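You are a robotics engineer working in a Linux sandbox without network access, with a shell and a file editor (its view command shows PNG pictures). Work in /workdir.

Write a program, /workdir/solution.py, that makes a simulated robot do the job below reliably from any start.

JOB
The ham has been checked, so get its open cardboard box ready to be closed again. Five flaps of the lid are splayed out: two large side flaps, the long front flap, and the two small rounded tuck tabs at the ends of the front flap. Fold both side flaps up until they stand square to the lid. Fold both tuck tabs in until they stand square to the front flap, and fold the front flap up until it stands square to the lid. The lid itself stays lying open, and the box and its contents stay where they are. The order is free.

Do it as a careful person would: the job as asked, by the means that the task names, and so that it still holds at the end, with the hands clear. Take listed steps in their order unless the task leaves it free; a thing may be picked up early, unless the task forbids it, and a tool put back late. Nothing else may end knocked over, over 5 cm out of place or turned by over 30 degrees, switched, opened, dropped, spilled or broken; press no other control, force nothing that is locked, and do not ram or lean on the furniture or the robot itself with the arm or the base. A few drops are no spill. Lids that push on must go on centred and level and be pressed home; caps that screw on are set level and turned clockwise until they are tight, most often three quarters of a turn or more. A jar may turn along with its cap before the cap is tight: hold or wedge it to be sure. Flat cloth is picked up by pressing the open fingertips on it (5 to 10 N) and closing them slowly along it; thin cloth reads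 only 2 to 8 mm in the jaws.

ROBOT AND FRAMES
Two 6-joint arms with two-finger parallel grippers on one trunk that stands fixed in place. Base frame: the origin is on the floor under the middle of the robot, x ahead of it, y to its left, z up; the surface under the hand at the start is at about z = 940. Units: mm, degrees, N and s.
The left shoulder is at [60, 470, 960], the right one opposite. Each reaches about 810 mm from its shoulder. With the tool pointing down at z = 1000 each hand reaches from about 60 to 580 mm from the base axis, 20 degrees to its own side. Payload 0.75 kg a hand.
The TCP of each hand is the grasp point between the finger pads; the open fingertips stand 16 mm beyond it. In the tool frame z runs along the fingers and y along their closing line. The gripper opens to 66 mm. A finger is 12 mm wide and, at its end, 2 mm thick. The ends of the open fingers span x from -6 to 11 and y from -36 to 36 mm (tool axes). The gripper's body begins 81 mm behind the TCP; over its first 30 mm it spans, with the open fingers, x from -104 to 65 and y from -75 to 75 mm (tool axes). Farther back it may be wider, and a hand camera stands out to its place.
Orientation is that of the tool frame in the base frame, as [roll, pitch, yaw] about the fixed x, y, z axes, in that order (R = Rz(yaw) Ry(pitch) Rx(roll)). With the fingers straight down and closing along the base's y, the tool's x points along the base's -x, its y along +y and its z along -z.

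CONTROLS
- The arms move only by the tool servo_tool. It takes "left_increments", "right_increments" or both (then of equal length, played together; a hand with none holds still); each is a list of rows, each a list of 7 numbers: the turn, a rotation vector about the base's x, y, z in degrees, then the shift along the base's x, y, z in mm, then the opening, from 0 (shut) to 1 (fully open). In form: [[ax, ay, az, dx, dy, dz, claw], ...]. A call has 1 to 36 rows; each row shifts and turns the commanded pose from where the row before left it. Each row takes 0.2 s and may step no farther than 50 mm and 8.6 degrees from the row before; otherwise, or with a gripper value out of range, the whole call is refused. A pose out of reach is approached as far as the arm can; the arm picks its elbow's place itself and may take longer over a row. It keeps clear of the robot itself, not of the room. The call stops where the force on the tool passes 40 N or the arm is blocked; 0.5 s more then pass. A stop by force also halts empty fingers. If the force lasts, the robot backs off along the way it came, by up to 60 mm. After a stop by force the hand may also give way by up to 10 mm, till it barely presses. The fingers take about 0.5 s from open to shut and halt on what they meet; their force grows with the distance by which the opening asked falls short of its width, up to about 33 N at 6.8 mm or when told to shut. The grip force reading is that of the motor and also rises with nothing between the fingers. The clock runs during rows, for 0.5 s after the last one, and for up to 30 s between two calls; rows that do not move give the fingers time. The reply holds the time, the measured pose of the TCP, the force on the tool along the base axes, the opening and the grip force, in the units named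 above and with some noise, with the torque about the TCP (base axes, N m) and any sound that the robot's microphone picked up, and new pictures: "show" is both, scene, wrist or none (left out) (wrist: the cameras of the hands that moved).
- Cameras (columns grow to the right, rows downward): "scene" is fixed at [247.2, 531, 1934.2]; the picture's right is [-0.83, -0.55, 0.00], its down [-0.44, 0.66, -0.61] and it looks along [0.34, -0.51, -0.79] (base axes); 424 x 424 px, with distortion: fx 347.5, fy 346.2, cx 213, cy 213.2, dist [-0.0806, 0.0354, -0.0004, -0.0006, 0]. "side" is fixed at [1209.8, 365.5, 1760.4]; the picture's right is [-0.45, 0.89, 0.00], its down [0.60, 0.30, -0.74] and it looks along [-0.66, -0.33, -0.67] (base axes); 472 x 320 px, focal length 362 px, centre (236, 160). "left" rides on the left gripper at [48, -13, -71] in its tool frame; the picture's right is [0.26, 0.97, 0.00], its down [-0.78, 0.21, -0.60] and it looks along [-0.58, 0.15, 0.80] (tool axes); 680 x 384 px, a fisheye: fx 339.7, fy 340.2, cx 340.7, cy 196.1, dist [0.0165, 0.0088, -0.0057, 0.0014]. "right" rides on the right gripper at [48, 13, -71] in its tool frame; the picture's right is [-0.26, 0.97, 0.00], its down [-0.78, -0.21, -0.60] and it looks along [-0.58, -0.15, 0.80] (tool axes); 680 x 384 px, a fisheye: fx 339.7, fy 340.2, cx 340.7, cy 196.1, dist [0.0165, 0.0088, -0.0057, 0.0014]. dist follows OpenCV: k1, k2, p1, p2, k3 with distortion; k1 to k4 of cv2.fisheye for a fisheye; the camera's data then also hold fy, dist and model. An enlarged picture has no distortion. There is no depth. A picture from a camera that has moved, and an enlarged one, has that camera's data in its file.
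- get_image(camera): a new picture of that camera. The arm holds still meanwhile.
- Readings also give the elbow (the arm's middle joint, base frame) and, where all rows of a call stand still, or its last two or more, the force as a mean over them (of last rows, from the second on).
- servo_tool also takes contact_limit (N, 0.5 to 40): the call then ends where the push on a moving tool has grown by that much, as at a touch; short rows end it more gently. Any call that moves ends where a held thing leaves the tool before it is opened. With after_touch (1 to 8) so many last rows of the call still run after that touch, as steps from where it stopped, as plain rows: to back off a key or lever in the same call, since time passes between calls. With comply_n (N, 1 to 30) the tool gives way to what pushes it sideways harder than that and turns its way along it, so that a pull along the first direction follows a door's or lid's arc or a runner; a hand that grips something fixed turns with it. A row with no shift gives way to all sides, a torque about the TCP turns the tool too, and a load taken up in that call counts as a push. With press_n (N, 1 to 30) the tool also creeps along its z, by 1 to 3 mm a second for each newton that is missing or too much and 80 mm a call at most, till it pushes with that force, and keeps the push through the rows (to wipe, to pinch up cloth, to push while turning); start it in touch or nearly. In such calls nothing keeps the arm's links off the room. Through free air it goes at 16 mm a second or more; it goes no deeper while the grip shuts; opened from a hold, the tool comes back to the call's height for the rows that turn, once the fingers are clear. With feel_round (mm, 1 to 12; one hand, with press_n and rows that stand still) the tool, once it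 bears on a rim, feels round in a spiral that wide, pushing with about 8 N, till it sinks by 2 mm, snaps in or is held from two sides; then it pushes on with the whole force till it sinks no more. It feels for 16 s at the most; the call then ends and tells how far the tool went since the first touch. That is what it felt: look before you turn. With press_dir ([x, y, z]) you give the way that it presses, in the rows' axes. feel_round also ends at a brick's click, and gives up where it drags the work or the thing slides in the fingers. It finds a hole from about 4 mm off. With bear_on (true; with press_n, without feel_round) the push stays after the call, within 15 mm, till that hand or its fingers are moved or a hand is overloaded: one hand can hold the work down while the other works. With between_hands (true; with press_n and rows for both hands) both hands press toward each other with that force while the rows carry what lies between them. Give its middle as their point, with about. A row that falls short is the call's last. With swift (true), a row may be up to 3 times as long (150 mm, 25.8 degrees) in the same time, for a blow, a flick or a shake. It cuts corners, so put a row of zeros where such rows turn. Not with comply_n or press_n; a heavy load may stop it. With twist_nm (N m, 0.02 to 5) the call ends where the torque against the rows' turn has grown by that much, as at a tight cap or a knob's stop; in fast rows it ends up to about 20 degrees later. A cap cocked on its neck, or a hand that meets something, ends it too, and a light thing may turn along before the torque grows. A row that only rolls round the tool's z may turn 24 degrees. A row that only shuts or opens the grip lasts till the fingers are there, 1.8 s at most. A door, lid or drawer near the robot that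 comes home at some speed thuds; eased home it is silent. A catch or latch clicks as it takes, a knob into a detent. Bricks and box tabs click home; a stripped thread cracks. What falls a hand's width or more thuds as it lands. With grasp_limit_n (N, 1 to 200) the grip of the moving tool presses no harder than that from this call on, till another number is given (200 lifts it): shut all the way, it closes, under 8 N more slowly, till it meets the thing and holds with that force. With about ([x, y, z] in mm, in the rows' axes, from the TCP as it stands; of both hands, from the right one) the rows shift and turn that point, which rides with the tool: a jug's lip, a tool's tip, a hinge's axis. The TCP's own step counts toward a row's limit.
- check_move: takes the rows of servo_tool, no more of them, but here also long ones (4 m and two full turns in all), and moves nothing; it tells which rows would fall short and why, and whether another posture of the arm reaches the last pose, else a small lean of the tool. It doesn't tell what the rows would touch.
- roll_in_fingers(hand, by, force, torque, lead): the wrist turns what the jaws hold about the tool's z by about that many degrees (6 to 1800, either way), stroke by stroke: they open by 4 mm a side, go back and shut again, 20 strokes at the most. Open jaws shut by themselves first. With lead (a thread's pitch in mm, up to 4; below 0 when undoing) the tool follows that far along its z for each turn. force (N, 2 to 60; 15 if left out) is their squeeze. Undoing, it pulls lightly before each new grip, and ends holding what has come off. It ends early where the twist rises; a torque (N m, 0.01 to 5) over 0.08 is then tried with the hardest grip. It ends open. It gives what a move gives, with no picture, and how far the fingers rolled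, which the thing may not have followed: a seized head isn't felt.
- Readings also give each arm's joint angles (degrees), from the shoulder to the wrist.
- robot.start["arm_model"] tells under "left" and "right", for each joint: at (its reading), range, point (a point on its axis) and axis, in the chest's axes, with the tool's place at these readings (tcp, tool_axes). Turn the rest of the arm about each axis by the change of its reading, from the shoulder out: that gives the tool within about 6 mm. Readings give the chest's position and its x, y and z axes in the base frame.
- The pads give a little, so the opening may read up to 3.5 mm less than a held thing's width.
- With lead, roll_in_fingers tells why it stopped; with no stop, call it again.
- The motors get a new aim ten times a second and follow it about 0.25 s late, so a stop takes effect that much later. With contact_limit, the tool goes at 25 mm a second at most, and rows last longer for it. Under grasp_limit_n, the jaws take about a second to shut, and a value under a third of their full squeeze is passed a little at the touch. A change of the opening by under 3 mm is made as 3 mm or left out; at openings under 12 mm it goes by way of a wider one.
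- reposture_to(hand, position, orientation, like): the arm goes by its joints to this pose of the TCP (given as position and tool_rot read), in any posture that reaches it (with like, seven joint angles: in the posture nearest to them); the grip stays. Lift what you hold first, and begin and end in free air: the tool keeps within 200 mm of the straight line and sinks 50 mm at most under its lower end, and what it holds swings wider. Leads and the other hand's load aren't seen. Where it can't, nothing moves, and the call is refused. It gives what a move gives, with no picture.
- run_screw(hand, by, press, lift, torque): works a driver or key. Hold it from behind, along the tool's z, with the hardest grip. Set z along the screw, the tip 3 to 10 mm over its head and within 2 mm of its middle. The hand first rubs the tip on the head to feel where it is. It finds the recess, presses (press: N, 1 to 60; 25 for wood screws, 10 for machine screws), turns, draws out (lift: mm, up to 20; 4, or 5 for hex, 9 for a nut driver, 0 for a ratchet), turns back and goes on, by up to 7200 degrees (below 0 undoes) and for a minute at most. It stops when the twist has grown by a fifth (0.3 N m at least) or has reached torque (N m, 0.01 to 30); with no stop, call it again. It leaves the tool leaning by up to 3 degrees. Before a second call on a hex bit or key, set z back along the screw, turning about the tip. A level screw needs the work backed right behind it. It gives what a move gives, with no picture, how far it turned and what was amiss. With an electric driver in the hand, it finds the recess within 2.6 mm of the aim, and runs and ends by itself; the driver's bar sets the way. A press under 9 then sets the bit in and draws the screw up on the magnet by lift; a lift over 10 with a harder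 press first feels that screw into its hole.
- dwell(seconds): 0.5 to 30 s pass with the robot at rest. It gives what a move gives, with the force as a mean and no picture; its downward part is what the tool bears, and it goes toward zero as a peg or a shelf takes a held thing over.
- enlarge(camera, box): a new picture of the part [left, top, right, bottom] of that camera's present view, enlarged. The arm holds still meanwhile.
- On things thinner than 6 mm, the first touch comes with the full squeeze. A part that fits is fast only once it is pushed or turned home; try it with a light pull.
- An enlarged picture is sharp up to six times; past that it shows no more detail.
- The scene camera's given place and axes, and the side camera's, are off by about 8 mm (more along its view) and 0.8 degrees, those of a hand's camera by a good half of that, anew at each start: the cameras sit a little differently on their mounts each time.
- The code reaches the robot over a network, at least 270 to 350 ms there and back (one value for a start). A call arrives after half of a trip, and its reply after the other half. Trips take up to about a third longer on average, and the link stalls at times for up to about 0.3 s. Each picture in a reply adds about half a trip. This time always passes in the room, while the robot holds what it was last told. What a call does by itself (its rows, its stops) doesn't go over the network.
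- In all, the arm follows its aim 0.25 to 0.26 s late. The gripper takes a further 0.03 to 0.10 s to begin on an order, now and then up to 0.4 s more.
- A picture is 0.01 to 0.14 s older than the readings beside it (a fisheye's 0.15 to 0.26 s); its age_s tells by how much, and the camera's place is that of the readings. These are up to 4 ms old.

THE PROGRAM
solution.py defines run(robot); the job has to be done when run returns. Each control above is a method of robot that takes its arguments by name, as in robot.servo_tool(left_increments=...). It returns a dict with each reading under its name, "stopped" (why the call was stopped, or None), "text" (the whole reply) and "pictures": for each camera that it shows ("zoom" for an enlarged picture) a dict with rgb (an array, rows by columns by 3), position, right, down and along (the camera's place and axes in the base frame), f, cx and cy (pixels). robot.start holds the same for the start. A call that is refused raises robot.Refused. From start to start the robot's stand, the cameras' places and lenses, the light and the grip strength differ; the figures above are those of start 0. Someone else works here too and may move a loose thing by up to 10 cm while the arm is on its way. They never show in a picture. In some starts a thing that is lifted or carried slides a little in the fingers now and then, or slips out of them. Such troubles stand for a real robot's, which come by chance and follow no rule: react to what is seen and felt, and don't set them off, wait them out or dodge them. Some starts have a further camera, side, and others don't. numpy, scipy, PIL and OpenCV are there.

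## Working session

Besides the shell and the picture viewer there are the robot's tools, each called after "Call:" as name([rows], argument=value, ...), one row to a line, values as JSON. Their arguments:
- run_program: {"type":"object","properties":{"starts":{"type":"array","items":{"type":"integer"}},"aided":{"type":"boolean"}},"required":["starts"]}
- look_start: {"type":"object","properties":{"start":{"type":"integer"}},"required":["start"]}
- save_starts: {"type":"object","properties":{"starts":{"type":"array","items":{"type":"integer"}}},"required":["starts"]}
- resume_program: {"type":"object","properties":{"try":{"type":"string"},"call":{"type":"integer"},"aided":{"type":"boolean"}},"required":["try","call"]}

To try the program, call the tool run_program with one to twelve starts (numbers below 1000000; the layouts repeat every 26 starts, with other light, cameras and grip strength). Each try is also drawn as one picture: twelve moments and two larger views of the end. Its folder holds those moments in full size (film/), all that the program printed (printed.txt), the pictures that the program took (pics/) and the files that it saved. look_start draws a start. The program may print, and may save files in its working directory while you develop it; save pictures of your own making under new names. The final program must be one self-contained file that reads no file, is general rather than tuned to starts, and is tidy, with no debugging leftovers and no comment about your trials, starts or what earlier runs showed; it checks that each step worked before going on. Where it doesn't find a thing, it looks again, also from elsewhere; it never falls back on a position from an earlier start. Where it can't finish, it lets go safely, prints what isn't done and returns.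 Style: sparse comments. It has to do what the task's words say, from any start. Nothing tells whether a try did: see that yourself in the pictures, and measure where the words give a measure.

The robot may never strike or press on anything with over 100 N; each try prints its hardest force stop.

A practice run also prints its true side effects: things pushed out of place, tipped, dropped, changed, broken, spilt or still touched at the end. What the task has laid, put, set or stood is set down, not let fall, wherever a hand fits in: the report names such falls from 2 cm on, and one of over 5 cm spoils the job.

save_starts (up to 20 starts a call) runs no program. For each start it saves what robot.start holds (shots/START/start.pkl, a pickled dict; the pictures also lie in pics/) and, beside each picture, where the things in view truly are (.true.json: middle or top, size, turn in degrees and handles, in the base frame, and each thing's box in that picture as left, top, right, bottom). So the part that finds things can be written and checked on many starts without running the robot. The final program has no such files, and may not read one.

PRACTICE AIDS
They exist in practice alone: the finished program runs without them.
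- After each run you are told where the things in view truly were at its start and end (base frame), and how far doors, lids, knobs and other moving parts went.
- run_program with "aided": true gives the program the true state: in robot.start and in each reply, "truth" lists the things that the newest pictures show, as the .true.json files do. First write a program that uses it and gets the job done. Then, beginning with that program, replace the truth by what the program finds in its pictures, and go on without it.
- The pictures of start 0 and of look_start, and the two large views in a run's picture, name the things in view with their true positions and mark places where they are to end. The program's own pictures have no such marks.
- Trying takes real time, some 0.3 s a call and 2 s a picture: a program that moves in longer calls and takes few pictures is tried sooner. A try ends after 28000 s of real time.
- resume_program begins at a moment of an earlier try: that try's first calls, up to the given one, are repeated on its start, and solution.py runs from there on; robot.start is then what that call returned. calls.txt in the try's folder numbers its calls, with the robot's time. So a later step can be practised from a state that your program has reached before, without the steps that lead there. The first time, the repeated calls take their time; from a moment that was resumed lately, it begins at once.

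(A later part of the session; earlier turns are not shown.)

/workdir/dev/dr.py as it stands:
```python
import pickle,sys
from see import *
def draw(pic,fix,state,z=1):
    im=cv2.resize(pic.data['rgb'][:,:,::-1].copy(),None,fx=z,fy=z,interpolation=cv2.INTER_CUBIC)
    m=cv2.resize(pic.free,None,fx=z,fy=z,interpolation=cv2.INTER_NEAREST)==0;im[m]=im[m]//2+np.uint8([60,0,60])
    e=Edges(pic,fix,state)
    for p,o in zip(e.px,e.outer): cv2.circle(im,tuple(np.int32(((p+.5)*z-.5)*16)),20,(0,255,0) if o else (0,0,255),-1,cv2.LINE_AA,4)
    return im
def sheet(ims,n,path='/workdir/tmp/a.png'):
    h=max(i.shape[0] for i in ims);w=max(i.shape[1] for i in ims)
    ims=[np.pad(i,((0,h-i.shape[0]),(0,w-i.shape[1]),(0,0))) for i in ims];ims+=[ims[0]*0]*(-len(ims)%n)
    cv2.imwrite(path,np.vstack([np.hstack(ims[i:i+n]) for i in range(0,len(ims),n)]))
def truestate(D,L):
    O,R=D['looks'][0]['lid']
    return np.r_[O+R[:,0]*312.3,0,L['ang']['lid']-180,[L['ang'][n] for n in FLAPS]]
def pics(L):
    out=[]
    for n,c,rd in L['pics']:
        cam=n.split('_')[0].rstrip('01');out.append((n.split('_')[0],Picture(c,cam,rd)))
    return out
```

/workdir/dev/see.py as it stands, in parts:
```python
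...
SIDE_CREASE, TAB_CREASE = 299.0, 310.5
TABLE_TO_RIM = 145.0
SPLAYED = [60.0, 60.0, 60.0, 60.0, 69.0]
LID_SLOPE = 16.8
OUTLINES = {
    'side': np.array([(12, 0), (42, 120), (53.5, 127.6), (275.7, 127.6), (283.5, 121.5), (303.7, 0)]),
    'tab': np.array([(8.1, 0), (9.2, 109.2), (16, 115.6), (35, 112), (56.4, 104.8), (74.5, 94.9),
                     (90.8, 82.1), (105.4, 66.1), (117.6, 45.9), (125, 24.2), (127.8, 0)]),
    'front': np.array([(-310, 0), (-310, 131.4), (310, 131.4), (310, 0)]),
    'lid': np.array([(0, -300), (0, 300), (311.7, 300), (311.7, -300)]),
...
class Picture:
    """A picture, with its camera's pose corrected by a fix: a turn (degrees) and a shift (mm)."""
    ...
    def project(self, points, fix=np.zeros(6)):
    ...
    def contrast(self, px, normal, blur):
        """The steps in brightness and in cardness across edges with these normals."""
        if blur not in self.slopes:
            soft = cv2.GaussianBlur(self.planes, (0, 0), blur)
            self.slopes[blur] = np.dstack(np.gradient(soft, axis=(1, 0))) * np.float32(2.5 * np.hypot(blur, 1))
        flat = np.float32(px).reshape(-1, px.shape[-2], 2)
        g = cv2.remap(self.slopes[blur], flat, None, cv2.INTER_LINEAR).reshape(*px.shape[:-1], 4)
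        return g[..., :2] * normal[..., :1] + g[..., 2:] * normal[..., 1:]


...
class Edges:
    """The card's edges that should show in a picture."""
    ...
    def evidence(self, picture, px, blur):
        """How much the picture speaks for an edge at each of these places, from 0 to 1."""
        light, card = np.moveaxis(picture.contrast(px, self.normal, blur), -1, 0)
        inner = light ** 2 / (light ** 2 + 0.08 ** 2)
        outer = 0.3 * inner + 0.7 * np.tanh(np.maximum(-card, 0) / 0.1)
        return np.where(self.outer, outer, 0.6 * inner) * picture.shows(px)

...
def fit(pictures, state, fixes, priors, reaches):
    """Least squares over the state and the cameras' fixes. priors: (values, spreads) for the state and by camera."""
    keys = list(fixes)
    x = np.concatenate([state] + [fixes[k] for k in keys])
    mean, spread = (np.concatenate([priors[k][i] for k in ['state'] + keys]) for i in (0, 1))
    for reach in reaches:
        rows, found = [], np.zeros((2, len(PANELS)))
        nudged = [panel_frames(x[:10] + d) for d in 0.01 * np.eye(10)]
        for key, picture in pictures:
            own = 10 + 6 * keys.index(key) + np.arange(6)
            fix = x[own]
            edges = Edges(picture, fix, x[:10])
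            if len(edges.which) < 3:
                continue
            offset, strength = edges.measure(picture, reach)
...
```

View /workdir/start0/pics/000_scene.png

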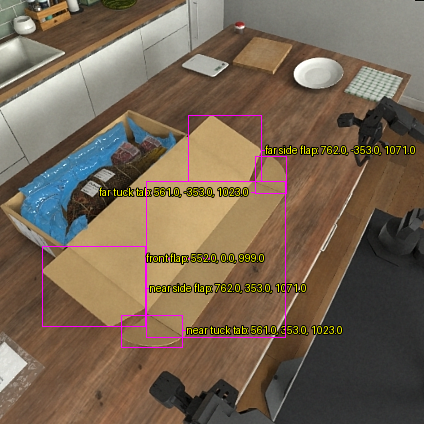

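```bash
cd /workdir/dev && python - <<'E'
import re
s=open('see.py').read()
s=s.replace("""np.array([(12, 0), (42, 120), (53.5, 127.6), (275.7, 127.6), (283.5, 121.5), (303.7, 0)])""","""np.array([(12, 0), (42, 119.5), (54, 127.4), (275.5, 127.5), (283.4, 121.3), (303.6, 0)])""")
s=s.replace("""np.array([(8.1, 0), (9.2, 109.2), (16, 115.6), (35, 112), (56.4, 104.8), (74.5, 94.9),
                     (90.8, 82.1), (105.4, 66.1), (117.6, 45.9), (125, 24.2), (127.8, 0)])""","""np.array([(8, 0), (9, 109), (15.7, 115.2), (35, 111.6), (56.2, 104.4), (74, 94.6),
                     (90.3, 82), (105, 66), (117.5, 45.8), (125, 24), (127.6, 0)])""")
s=s.replace("(-310, 131.4), (310, 131.4)","(-310, 131.3), (310, 131.3)")
s=s.replace("TABLE_TO_RIM = 145.0","RIM_HEIGHT = 940.0 + 145.0")
s=s.replace('''        flat = np.float32(px).reshape(-1, px.shape[-2], 2)
''','''        if not px.size:
            return np.zeros(px.shape)
        flat = np.float32(px).reshape(-1, px.shape[-2], 2)
''')
s=s.replace('''    for reach in reaches:
        rows, found''','''    normal = np.diag(spread ** -2.0)
    for reach in reaches:
        rows, found''')
open('see.py','w').write(s)
E
cat > track.py <<'E'
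from see import *


def search(pictures):
    """The place of the splayed card that best suits the pictures."""
    grid = np.arange(-70, 71, 14.0)
    shifts = np.stack(np.meshgrid(grid, grid, 0), -1).reshape(-1, 3)
    best = (-np.inf, None)
    for x in (680, 830, 980, 1130):
        for y in (-225, -75, 75, 225):
            for yaw in range(-24, 25, 4):
                state = np.array([x, y, RIM_HEIGHT, yaw, LID_SLOPE, *SPLAYED])
                score = np.zeros(len(shifts))
                for picture in pictures:
                    edges = Edges(picture, np.zeros(6), state)
                    px = picture.project(edges.point + shifts[:, None])
                    score += edges.evidence(picture, px, 3.5) @ (edges.length * np.where(edges.outer, 1, 0.3))
                if score.max() > best[0]:
                    state[:3] += shifts[score.argmax()]
                    best = (score.max(), state)
    return best[1]
E
cat > t5.py <<'E'
from dr import *
from track import *
import json,time
np.set_printoptions(precision=1,suppress=True,linewidth=200)
for n in range(40):
    S=pickle.load(open(f'../shots/{n}/start.pkl','rb'))
    T={x['name']:x for x in json.load(open(f'../shots/{n}/pics/000_scene.true.json'))} if 0 else None
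    out=''
    for cams in (('scene',),('scene','side')):
        if cams[-1] not in S['pictures']: continue
        P=[(c,Picture(S['pictures'][c],c,S)) for c in cams];t=time.time()
        st=search([p for _,p in P])
        pri={'state':(st,np.array([30,30,10,5,1]+[5.]*5))};fx={}
        for k,p in P: pri[k]=(np.zeros(6),np.array([.5]*3+[5]*3));fx[k]=np.zeros(6)
        s,fx,d,f=fit(P,st,fx,pri,[6,4,3,2,1.5,1,1])
        out+=f' | {st[[0,1,3]]} {s} f{f*10} {time.time()-t:.1f}s'
    print(n,out,flush=True)
E
python t5.py
```

```text
0  | [910.  19.   0.] [ 914.3    7.8 1081.1    0.3   16.9   60.    63.2   59.6   60.3   70.5] f[8.5 6.4 8.4 7.7 9.2 8.8] 1.9s | [910.   5.   0.] [ 915.4    3.5 1081.5    0.2   16.3   59.8   59.3   60.    60.1   70.2] f[8.8 7.1 8.8 8.3 9.5 7.4] 3.3s
1  | [910. -61.   0.] [ 915.5  -56.6 1083.2    0.3   16.8   60.5   60.5   59.6   60.4   69. ] f[9.  8.2 8.4 8.2 9.2 8.8] 1.7s | [910. -61.   0.] [ 912.8  -57.  1087.5    0.1   16.8   60.5   59.7   59.7   59.    69.3] f[9.3 7.5 8.9 9.  9.5 9.3] 3.2s
2  | [872.  -5.   0.] [ 874.     9.2 1088.9    0.1   15.8   59.4   59.5   61.1   58.6   71.6] f[7.8 6.8 7.8 8.1 8.8 7.7] 1.7s | [872.   5.   0.] [ 863.     7.3 1087.5   -0.1   16.7   60.2   60.    60.8   59.3   69.8] f[9.  8.5 8.9 9.  9.2 7.8] 2.9s
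3  | [938.   5.   0.] [ 931.3    3.5 1081.4    0.2   16.9   59.5   58.3   59.6   59.1   70.1] f[8.5 6.6 7.7 7.3 9.1 5.4] 1.8s | [924.   5.   0.] [ 922.8    5.1 1082.3   -0.2   16.8   59.6   59.8   59.4   59.7   70.4] f[8.8 6.9 8.5 7.4 9.4 6.9] 3.3s
4  | [910. -61.   0.] [ 919.   -54.9 1086.9   -0.3   15.8   60.3   58.6   60.2   59.2   70. ] f[8.6 6.  7.9 7.  9.1 7. ] 1.8s | [910. -47.   0.] [ 921.7  -51.6 1088.7    0.    16.3   59.9   59.6   60.4   58.8   70. ] f[9.2 6.4 8.8 8.5 9.3 8.6] 3.1s
5  | [886.   5.   0.] [ 875.3    9.2 1085.    -0.1   16.6   59.2   58.5   61.6   61.    69.5] f[8.2 8.4 7.  7.6 9.  5.5] 1.8s | [872.  19.   0.] [ 870.4    9.7 1088.8   -0.2   16.6   59.4   60.2   61.4   60.7   69.9] f[8.7 8.6 8.  8.  9.4 7.1] 3.3s
6  | [910.   5.   0.] [ 909.2   -0.8 1087.1    0.2   16.6   60.6   61.9   59.    60.9   69.9] f[9.  8.1 8.5 8.  9.2 8.9] 1.8s | [924.   5.   0.] [ 920.5   -1.1 1092.6    0.3   16.4   60.3   59.4   59.5   59.3   70.5] f[9.4 8.8 9.  8.9 9.4 9.3] 3.1s
7  | [924. -61.   0.] [ 924.6  -52.  1082.4   -0.1   16.2   59.8   60.    60.7   60.1   69.9] f[7.4 8.9 7.6 8.  9.1 6.6] 1.8s | [910. -61.   0.] [ 918.6  -49.4 1082.5   -0.1   16.3   60.1   60.7   61.    60.9   69.6] f[7.  9.1 8.2 9.  9.4 7.5] 3.1s
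8  | [886. -19.   0.] [ 881.7  -11.2 1076.9    0.4   16.3   59.    58.7   58.6   59.9   69.9] f[8.8 8.2 8.  7.7 9.1 8.3] 1.8s | [872.  -5.   0.] [ 869.8   -6.  1080.6   -0.    16.1   58.9   59.2   59.9   59.4   70.2] f[9.  8.3 8.7 8.7 9.4 8.9] 3.1s
9  | [910. -47.   0.] [ 913.4  -41.2 1092.1    0.1   16.4   58.    58.7   60.3   59.1   69.8] f[8.9 8.9 8.3 8.3 9.2 6.8] 1.6s | [910. -47.   0.] [ 916.6  -46.4 1091.7    0.2   16.6   60.    58.9   59.6   59.6   70.1] f[9.4 9.1 8.9 8.9 9.5 8.1] 3.2s
10  | [844. -19.   0.] [ 852.3   -9.1 1086.8    1.    15.8   59.3   58.4   59.5   58.5   70. ] f[8.5 6.4 7.8 7.9 9.1 6.5] 1.8s | [872.   5.   0.] [ 867.7   -4.4 1083.8    0.3   16.    60.    59.1   60.2   59.3   70.2] f[9.  6.8 8.8 8.6 9.4 7.9] 3.1s
11  | [872.   5.   0.] [ 873.9    2.2 1087.2   -0.2   16.8   58.2   58.9   58.7   59.9   70.2] f[7.8 8.7 7.8 7.5 9.2 5.4] 1.8s | [872.   5.   0.] [ 875.7    1.6 1089.7    0.1   16.3   58.6   59.6   59.7   59.6   70.7] f[7.4 9.1 8.4 8.7 9.5 7.6] 3.2s
12  | [858.  -5.   0.] [ 868.9   -4.4 1091.2   -0.1   16.3   58.9   59.9   59.5   60.1   69.5] f[6.  9.  6.6 8.2 9.1 4.4] 1.8s | [858.  -5.   0.] [ 870.     1.7 1091.6   -0.2   16.5   59.8   60.4   59.8   60.1   69.9] f[6.4 9.3 7.7 8.8 9.5 6.2] 3.4s
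13  | [872.  -5.   0.] [ 876.4    6.3 1090.6    0.3   15.9   59.6   59.5   61.2   58.9   71.2] f[7.6 7.5 7.8 7.6 9.  8.4] 1.9s | [872.   5.   0.] [ 876.    -0.9 1088.9   -0.1   16.1   60.1   59.1   60.    60.    70.9] f[8.5 8.4 8.7 8.5 9.4 7.6] 3.3s
14  | [844.   5.   0.] [ 865.2    2.4 1094.6    0.6   15.8   58.7   59.4   61.3   60.    69.6] f[8.9 8.2 8.2 7.9 9.2 7.3] 1.8s | [858.  -5.   0.] [ 865.5    2.7 1093.1    0.2   16.2   59.2   59.9   61.1   59.3   69.9] f[9.1 7.7 8.8 8.9 9.4 8.1] 3.1s
15  | [886.  -5.   0.] [ 867.1    6.4 1094.7    0.3   16.7   60.5   59.8   60.    59.4   71.4] f[8.5 7.9 0.  7.8 9.2 8.8] 1.8s | [858.   5.   0.] [ 856.5   -0.1 1085.7   -0.1   16.2   59.6   59.4   60.9   60.2   70.5] f[9.1 8.6 8.3 8.3 9.5 6.8] 3.1s
16  | [858.   5.   0.] [ 865.8    4.6 1086.2    0.5   16.1   60.3   60.    59.2   60.8   69.6] f[7.6 8.  8.2 7.9 8.9 8.4] 1.7s | [858.   5.   0.] [ 862.9    4.6 1084.3    0.2   16.    60.2   59.2   59.7   59.1   69.9] f[8.7 8.8 9.  9.  9.3 7.2] 3.1s
17  | [858.   5.   0.] [ 866.4   -3.8 1087.5    0.1   16.3   60.2   60.6   60.1   60.9   69.5] f[8.9 7.8 8.3 8.  8.9 7.9] 1.7s | [858.   5.   0.] [ 867.5   -3.2 1089.8    0.2   16.4   60.1   59.9   60.2   59.3   70.1] f[9.1 8.4 8.8 8.8 9.3 6.1] 3.1s
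18  | [872. -19.   0.] [ 874.4  -13.4 1084.5    0.1   17.4   60.7   59.8   60.4   60.    69.4] f[8.9 7.9 8.4 8.1 9.1 8.8] 1.7s | [872. -19.   0.] [ 874.7   -8.8 1086.8    0.2   17.1   60.4   59.6   60.5   59.5   69.5] f[9.1 8.8 9.  8.9 9.4 8.9] 2.9s
19  | [858.   5.   0.] [ 865.2    3.4 1091.5   -0.2   16.5   60.2   58.9   60.8   59.8   69.8] f[8.8 7.  8.1 7.8 9.1 6. ] 1.7s | [872.   5.   0.] [ 868.9    7.  1085.5    0.    16.5   60.    58.7   61.5   58.6   70.4] f[9.3 7.8 8.9 8.8 9.4 5.9] 3.0s
20  | [858.   5.   0.] [ 858.4   -3.  1089.    -0.5   16.7   60.3   62.6   61.1   62.7   68.8] f[8.5 6.1 8.6 7.7 8.9 8.9] 1.6s | [858.  -5.   0.] [ 863.1   -3.5 1086.3   -0.1   16.2   60.3   60.    60.9   59.2   70.3] f[8.9 6.1 8.9 8.7 9.4 7.4] 3.0s
21  | [886.   5.   0.] [ 878.1   10.3 1084.3   -0.3   17.    59.3   59.3   60.1   60.    69.3] f[8.8 8.7 8.2 8.2 9.  7. ] 1.7s | [872.  19.   0.] [ 873.4    7.6 1087.2   -0.1   16.7   59.5   59.8   60.2   59.2   69.5] f[9.1 7.8 8.8 8.9 9.3 8. ] 3.1s
22  | [858.  -5.   0.] [ 862.4   19.  1077.6    0.7   16.9   60.8   60.1   60.    60.    70. ] f[8.3 7.9 8.  8.5 9.1 8.9] 1.6s | [872.   5.   0.] [ 877.3   15.  1081.3    0.2   16.8   59.9   59.8   60.3   60.2   70.1] f[8.9 8.4 8.8 8.6 9.5 7.1] 2.9s
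23  | [872.  -5.   0.] [ 882.6   -2.7 1095.1   -0.2   16.4   59.6   58.9   61.1   58.7   70.6] f[8.7 7.9 7.9 8.2 9.1 8.2] 1.7s | [872.  -5.   0.] [ 875.9   -5.8 1092.     0.    16.2   60.2   59.3   59.9   59.6   70.5] f[9.1 8.4 8.8 8.9 9.4 8.2] 3.0s
24  | [872.  -5.   0.] [ 868.2    4.2 1087.5   -0.1   16.6   58.8   59.4   59.1   58.6   70. ] f[6.5 8.6 7.7 8.  9.  7.2] 1.7s | [872.  -5.   0.] [ 868.4    3.7 1092.9    0.1   16.7   60.2   59.4   60.8   58.6   70.1] f[7.8 7.8 8.7 8.5 9.3 8.3] 3.1s
25  | [858. -19.   0.] [ 868.1   -6.6 1091.2    0.2   15.9   60.6   59.7   60.7   59.4   70.1] f[7.2 8.1 7.7 8.1 9.1 8.1] 1.7s | [858.  -5.   0.] [ 868.6   -2.2 1090.     0.    16.3   60.9   59.6   61.1   59.7   70.1] f[8.1 7.3 8.5 8.2 9.1 8.8] 3.1s
26  | [952.  19.   0.] [ 936.2    7.  1077.6    0.6   17.3   59.8   59.8   60.5   60.9   69.8] f[8.8 6.8 8.  7.6 9.1 5. ] 1.8s | [910. -19.   0.] [ 937.1   -0.1 1090.7    0.8   16.6   60.8   59.4   61.9   62.2   70.8] f[6.1 4.5 5.9 6.5 9.3 7.2] 3.2s
27  | [924. -47.   0.] [ 932.1  -48.5 1094.     0.    16.5   60.2   59.9   61.    61.5   70.2] f[8.5 6.  8.  7.1 9.  8.4] 1.8s | [924. -61.   0.] [ 924.4  -47.5 1096.9   -0.    16.8   60.3   60.8   60.8   60.9   70.6] f[8.8 6.5 8.  7.7 9.2 8.9] 3.1s
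28  | [872.   5.   0.] [ 876.4   -1.5 1095.8   -0.3   16.9   59.8   60.1   60.7   61.6   70.5] f[8.3 8.3 8.2 7.9 9.2 7.7] 1.7s | [872.   5.   0.] [ 873.9    3.6 1091.4   -0.    16.3   59.3   59.3   60.9   60.6   70.7] f[8.6 8.8 8.8 8.7 9.5 8.6] 2.8s
29  | [910.  -5.   0.] [ 911.2  -10.2 1087.6   -0.4   16.2   59.4   58.2   61.    58.    70. ] f[8.8 7.3 8.  7.8 9.  4.8] 1.6s | [924.  -5.   0.] [ 914.    -5.  1090.9   -0.1   16.4   60.6   59.1   60.6   58.8   69.7] f[9.2 6.9 8.9 8.3 9.3 7.1] 3.1s
30  | [900. -47.   0.] [ 902.6  -41.9 1089.7    0.2   15.7   59.2   58.5   61.1   58.4   69.9] f[8.9 9.  8.2 8.3 9.1 4.7] 1.8s | [910. -47.   0.] [ 907.3  -42.2 1087.2    0.3   16.1   59.8   59.6   61.1   58.5   70.1] f[9.3 9.  8.9 9.2 9.4 6.6] 3.2s
31  | [872.   5.   0.] [ 872.3    4.1 1087.8   -0.3   16.3   59.1   59.7   59.9   60.2   69.6] f[8.8 8.3 8.1 8.  9.1 5.2] 1.8s | [872.   5.   0.] [ 869.     5.5 1086.8   -0.1   16.1   59.4   59.7   60.5   58.8   70.1] f[9.2 8.  8.8 9.  9.4 4.9] 3.2s
32  | [924.  -5.   0.] [ 921.6   -3.4 1086.6    0.4   16.2   60.2   57.9   62.1   60.1   69.7] f[8.8 7.6 8.1 8.1 8.  5.6] 1.8s | [924.   5.   0.] [ 921.1    0.4 1087.2   -0.3   16.7   60.1   59.5   61.5   59.2   69.7] f[9.2 8.1 8.8 8.7 8.7 6.4] 3.0s
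33  | [910. -47.   0.] [ 909.8  -50.2 1086.5   -0.1   16.4   60.1   60.5   60.2   60.7   69.2] f[8.9 7.3 8.3 8.  9.1 8.8] 1.7s | [910. -61.   0.] [ 909.5  -52.4 1087.5   -0.1   16.5   60.3   59.1   60.3   58.9   69.3] f[9.1 7.1 8.8 8.9 9.4 9.3] 3.2s
34  | [872.  -5.   0.] [ 875.2    3.9 1087.5    0.    16.6   59.8   59.6   61.    59.3   70.7] f[7.9 8.4 7.9 7.8 8.9 8.4] 1.6s | [872.  -5.   0.] [ 869.4    1.7 1085.1    0.2   16.3   59.2   59.3   60.9   59.4   70.2] f[9.  8.1 9.  8.4 9.2 9.3] 2.9s
35  | [924. -47.   0.] [ 918.3  -41.5 1080.7    0.7   16.8   59.4   60.    60.2   59.9   70.7] f[6.8 7.3 7.7 7.9 9.1 8.7] 1.6s | [924. -47.   0.] [ 921.7  -46.7 1076.3    0.4   16.2   58.9   59.8   60.1   60.8   70.9] f[7.5 7.8 8.6 8.4 9.4 9. ] 2.9s
36  | [858. -19.   0.] [ 863.8  -13.6 1086.5   -0.3   16.5   58.8   58.5   60.    58.9   69.7] f[8.5 8.4 7.7 7.7 9.2 3.8] 1.7s | [872.  -5.   0.] [ 865.3   -7.4 1087.5   -0.1   16.7   60.4   58.9   61.1   59.    69.6] f[8.4 8.5 8.7 8.3 9.4 6.2] 3.1s
37  | [900.   5.   0.] [ 895.5   -3.4 1085.1    0.4   16.9   60.4   59.    61.4   60.8   70.4] f[7.6 5.9 8.  7.5 9.1 7.7] 1.7s | [858.   5.   0.] [ 867.     0.1 1081.6   -0.3   16.5   60.1   58.5   61.1   59.5   70.1] f[8.9 6.9 8.8 8.4 9.5 6.7] 2.9s
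38  | [872.  -5.   0.] [ 871.6    3.7 1079.4    0.1   16.3   59.1   58.3   60.8   58.3   69.9] f[8.9 8.7 8.2 8.2 9.1 5.9] 1.6s | [872.   5.   0.] [ 871.2    1.  1079.1   -0.    16.3   60.1   59.1   59.9   59.5   70.2] f[9.1 8.6 9.  8.9 9.4 7.1] 3.0s
39  | [858.  -5.   0.] [ 858.3   -4.6 1082.3    0.1   16.6   59.2   59.7   59.7   58.8   69.6] f[6.3 8.8 7.  8.1 9.2 4.3] 1.8s | [872.  -5.   0.] [ 865.    -2.8 1084.4   -0.2   16.5   59.5   59.6   59.    59.8   70. ] f[6.5 9.3 8.4 8.9 9.5 5.1] 3.1s
```

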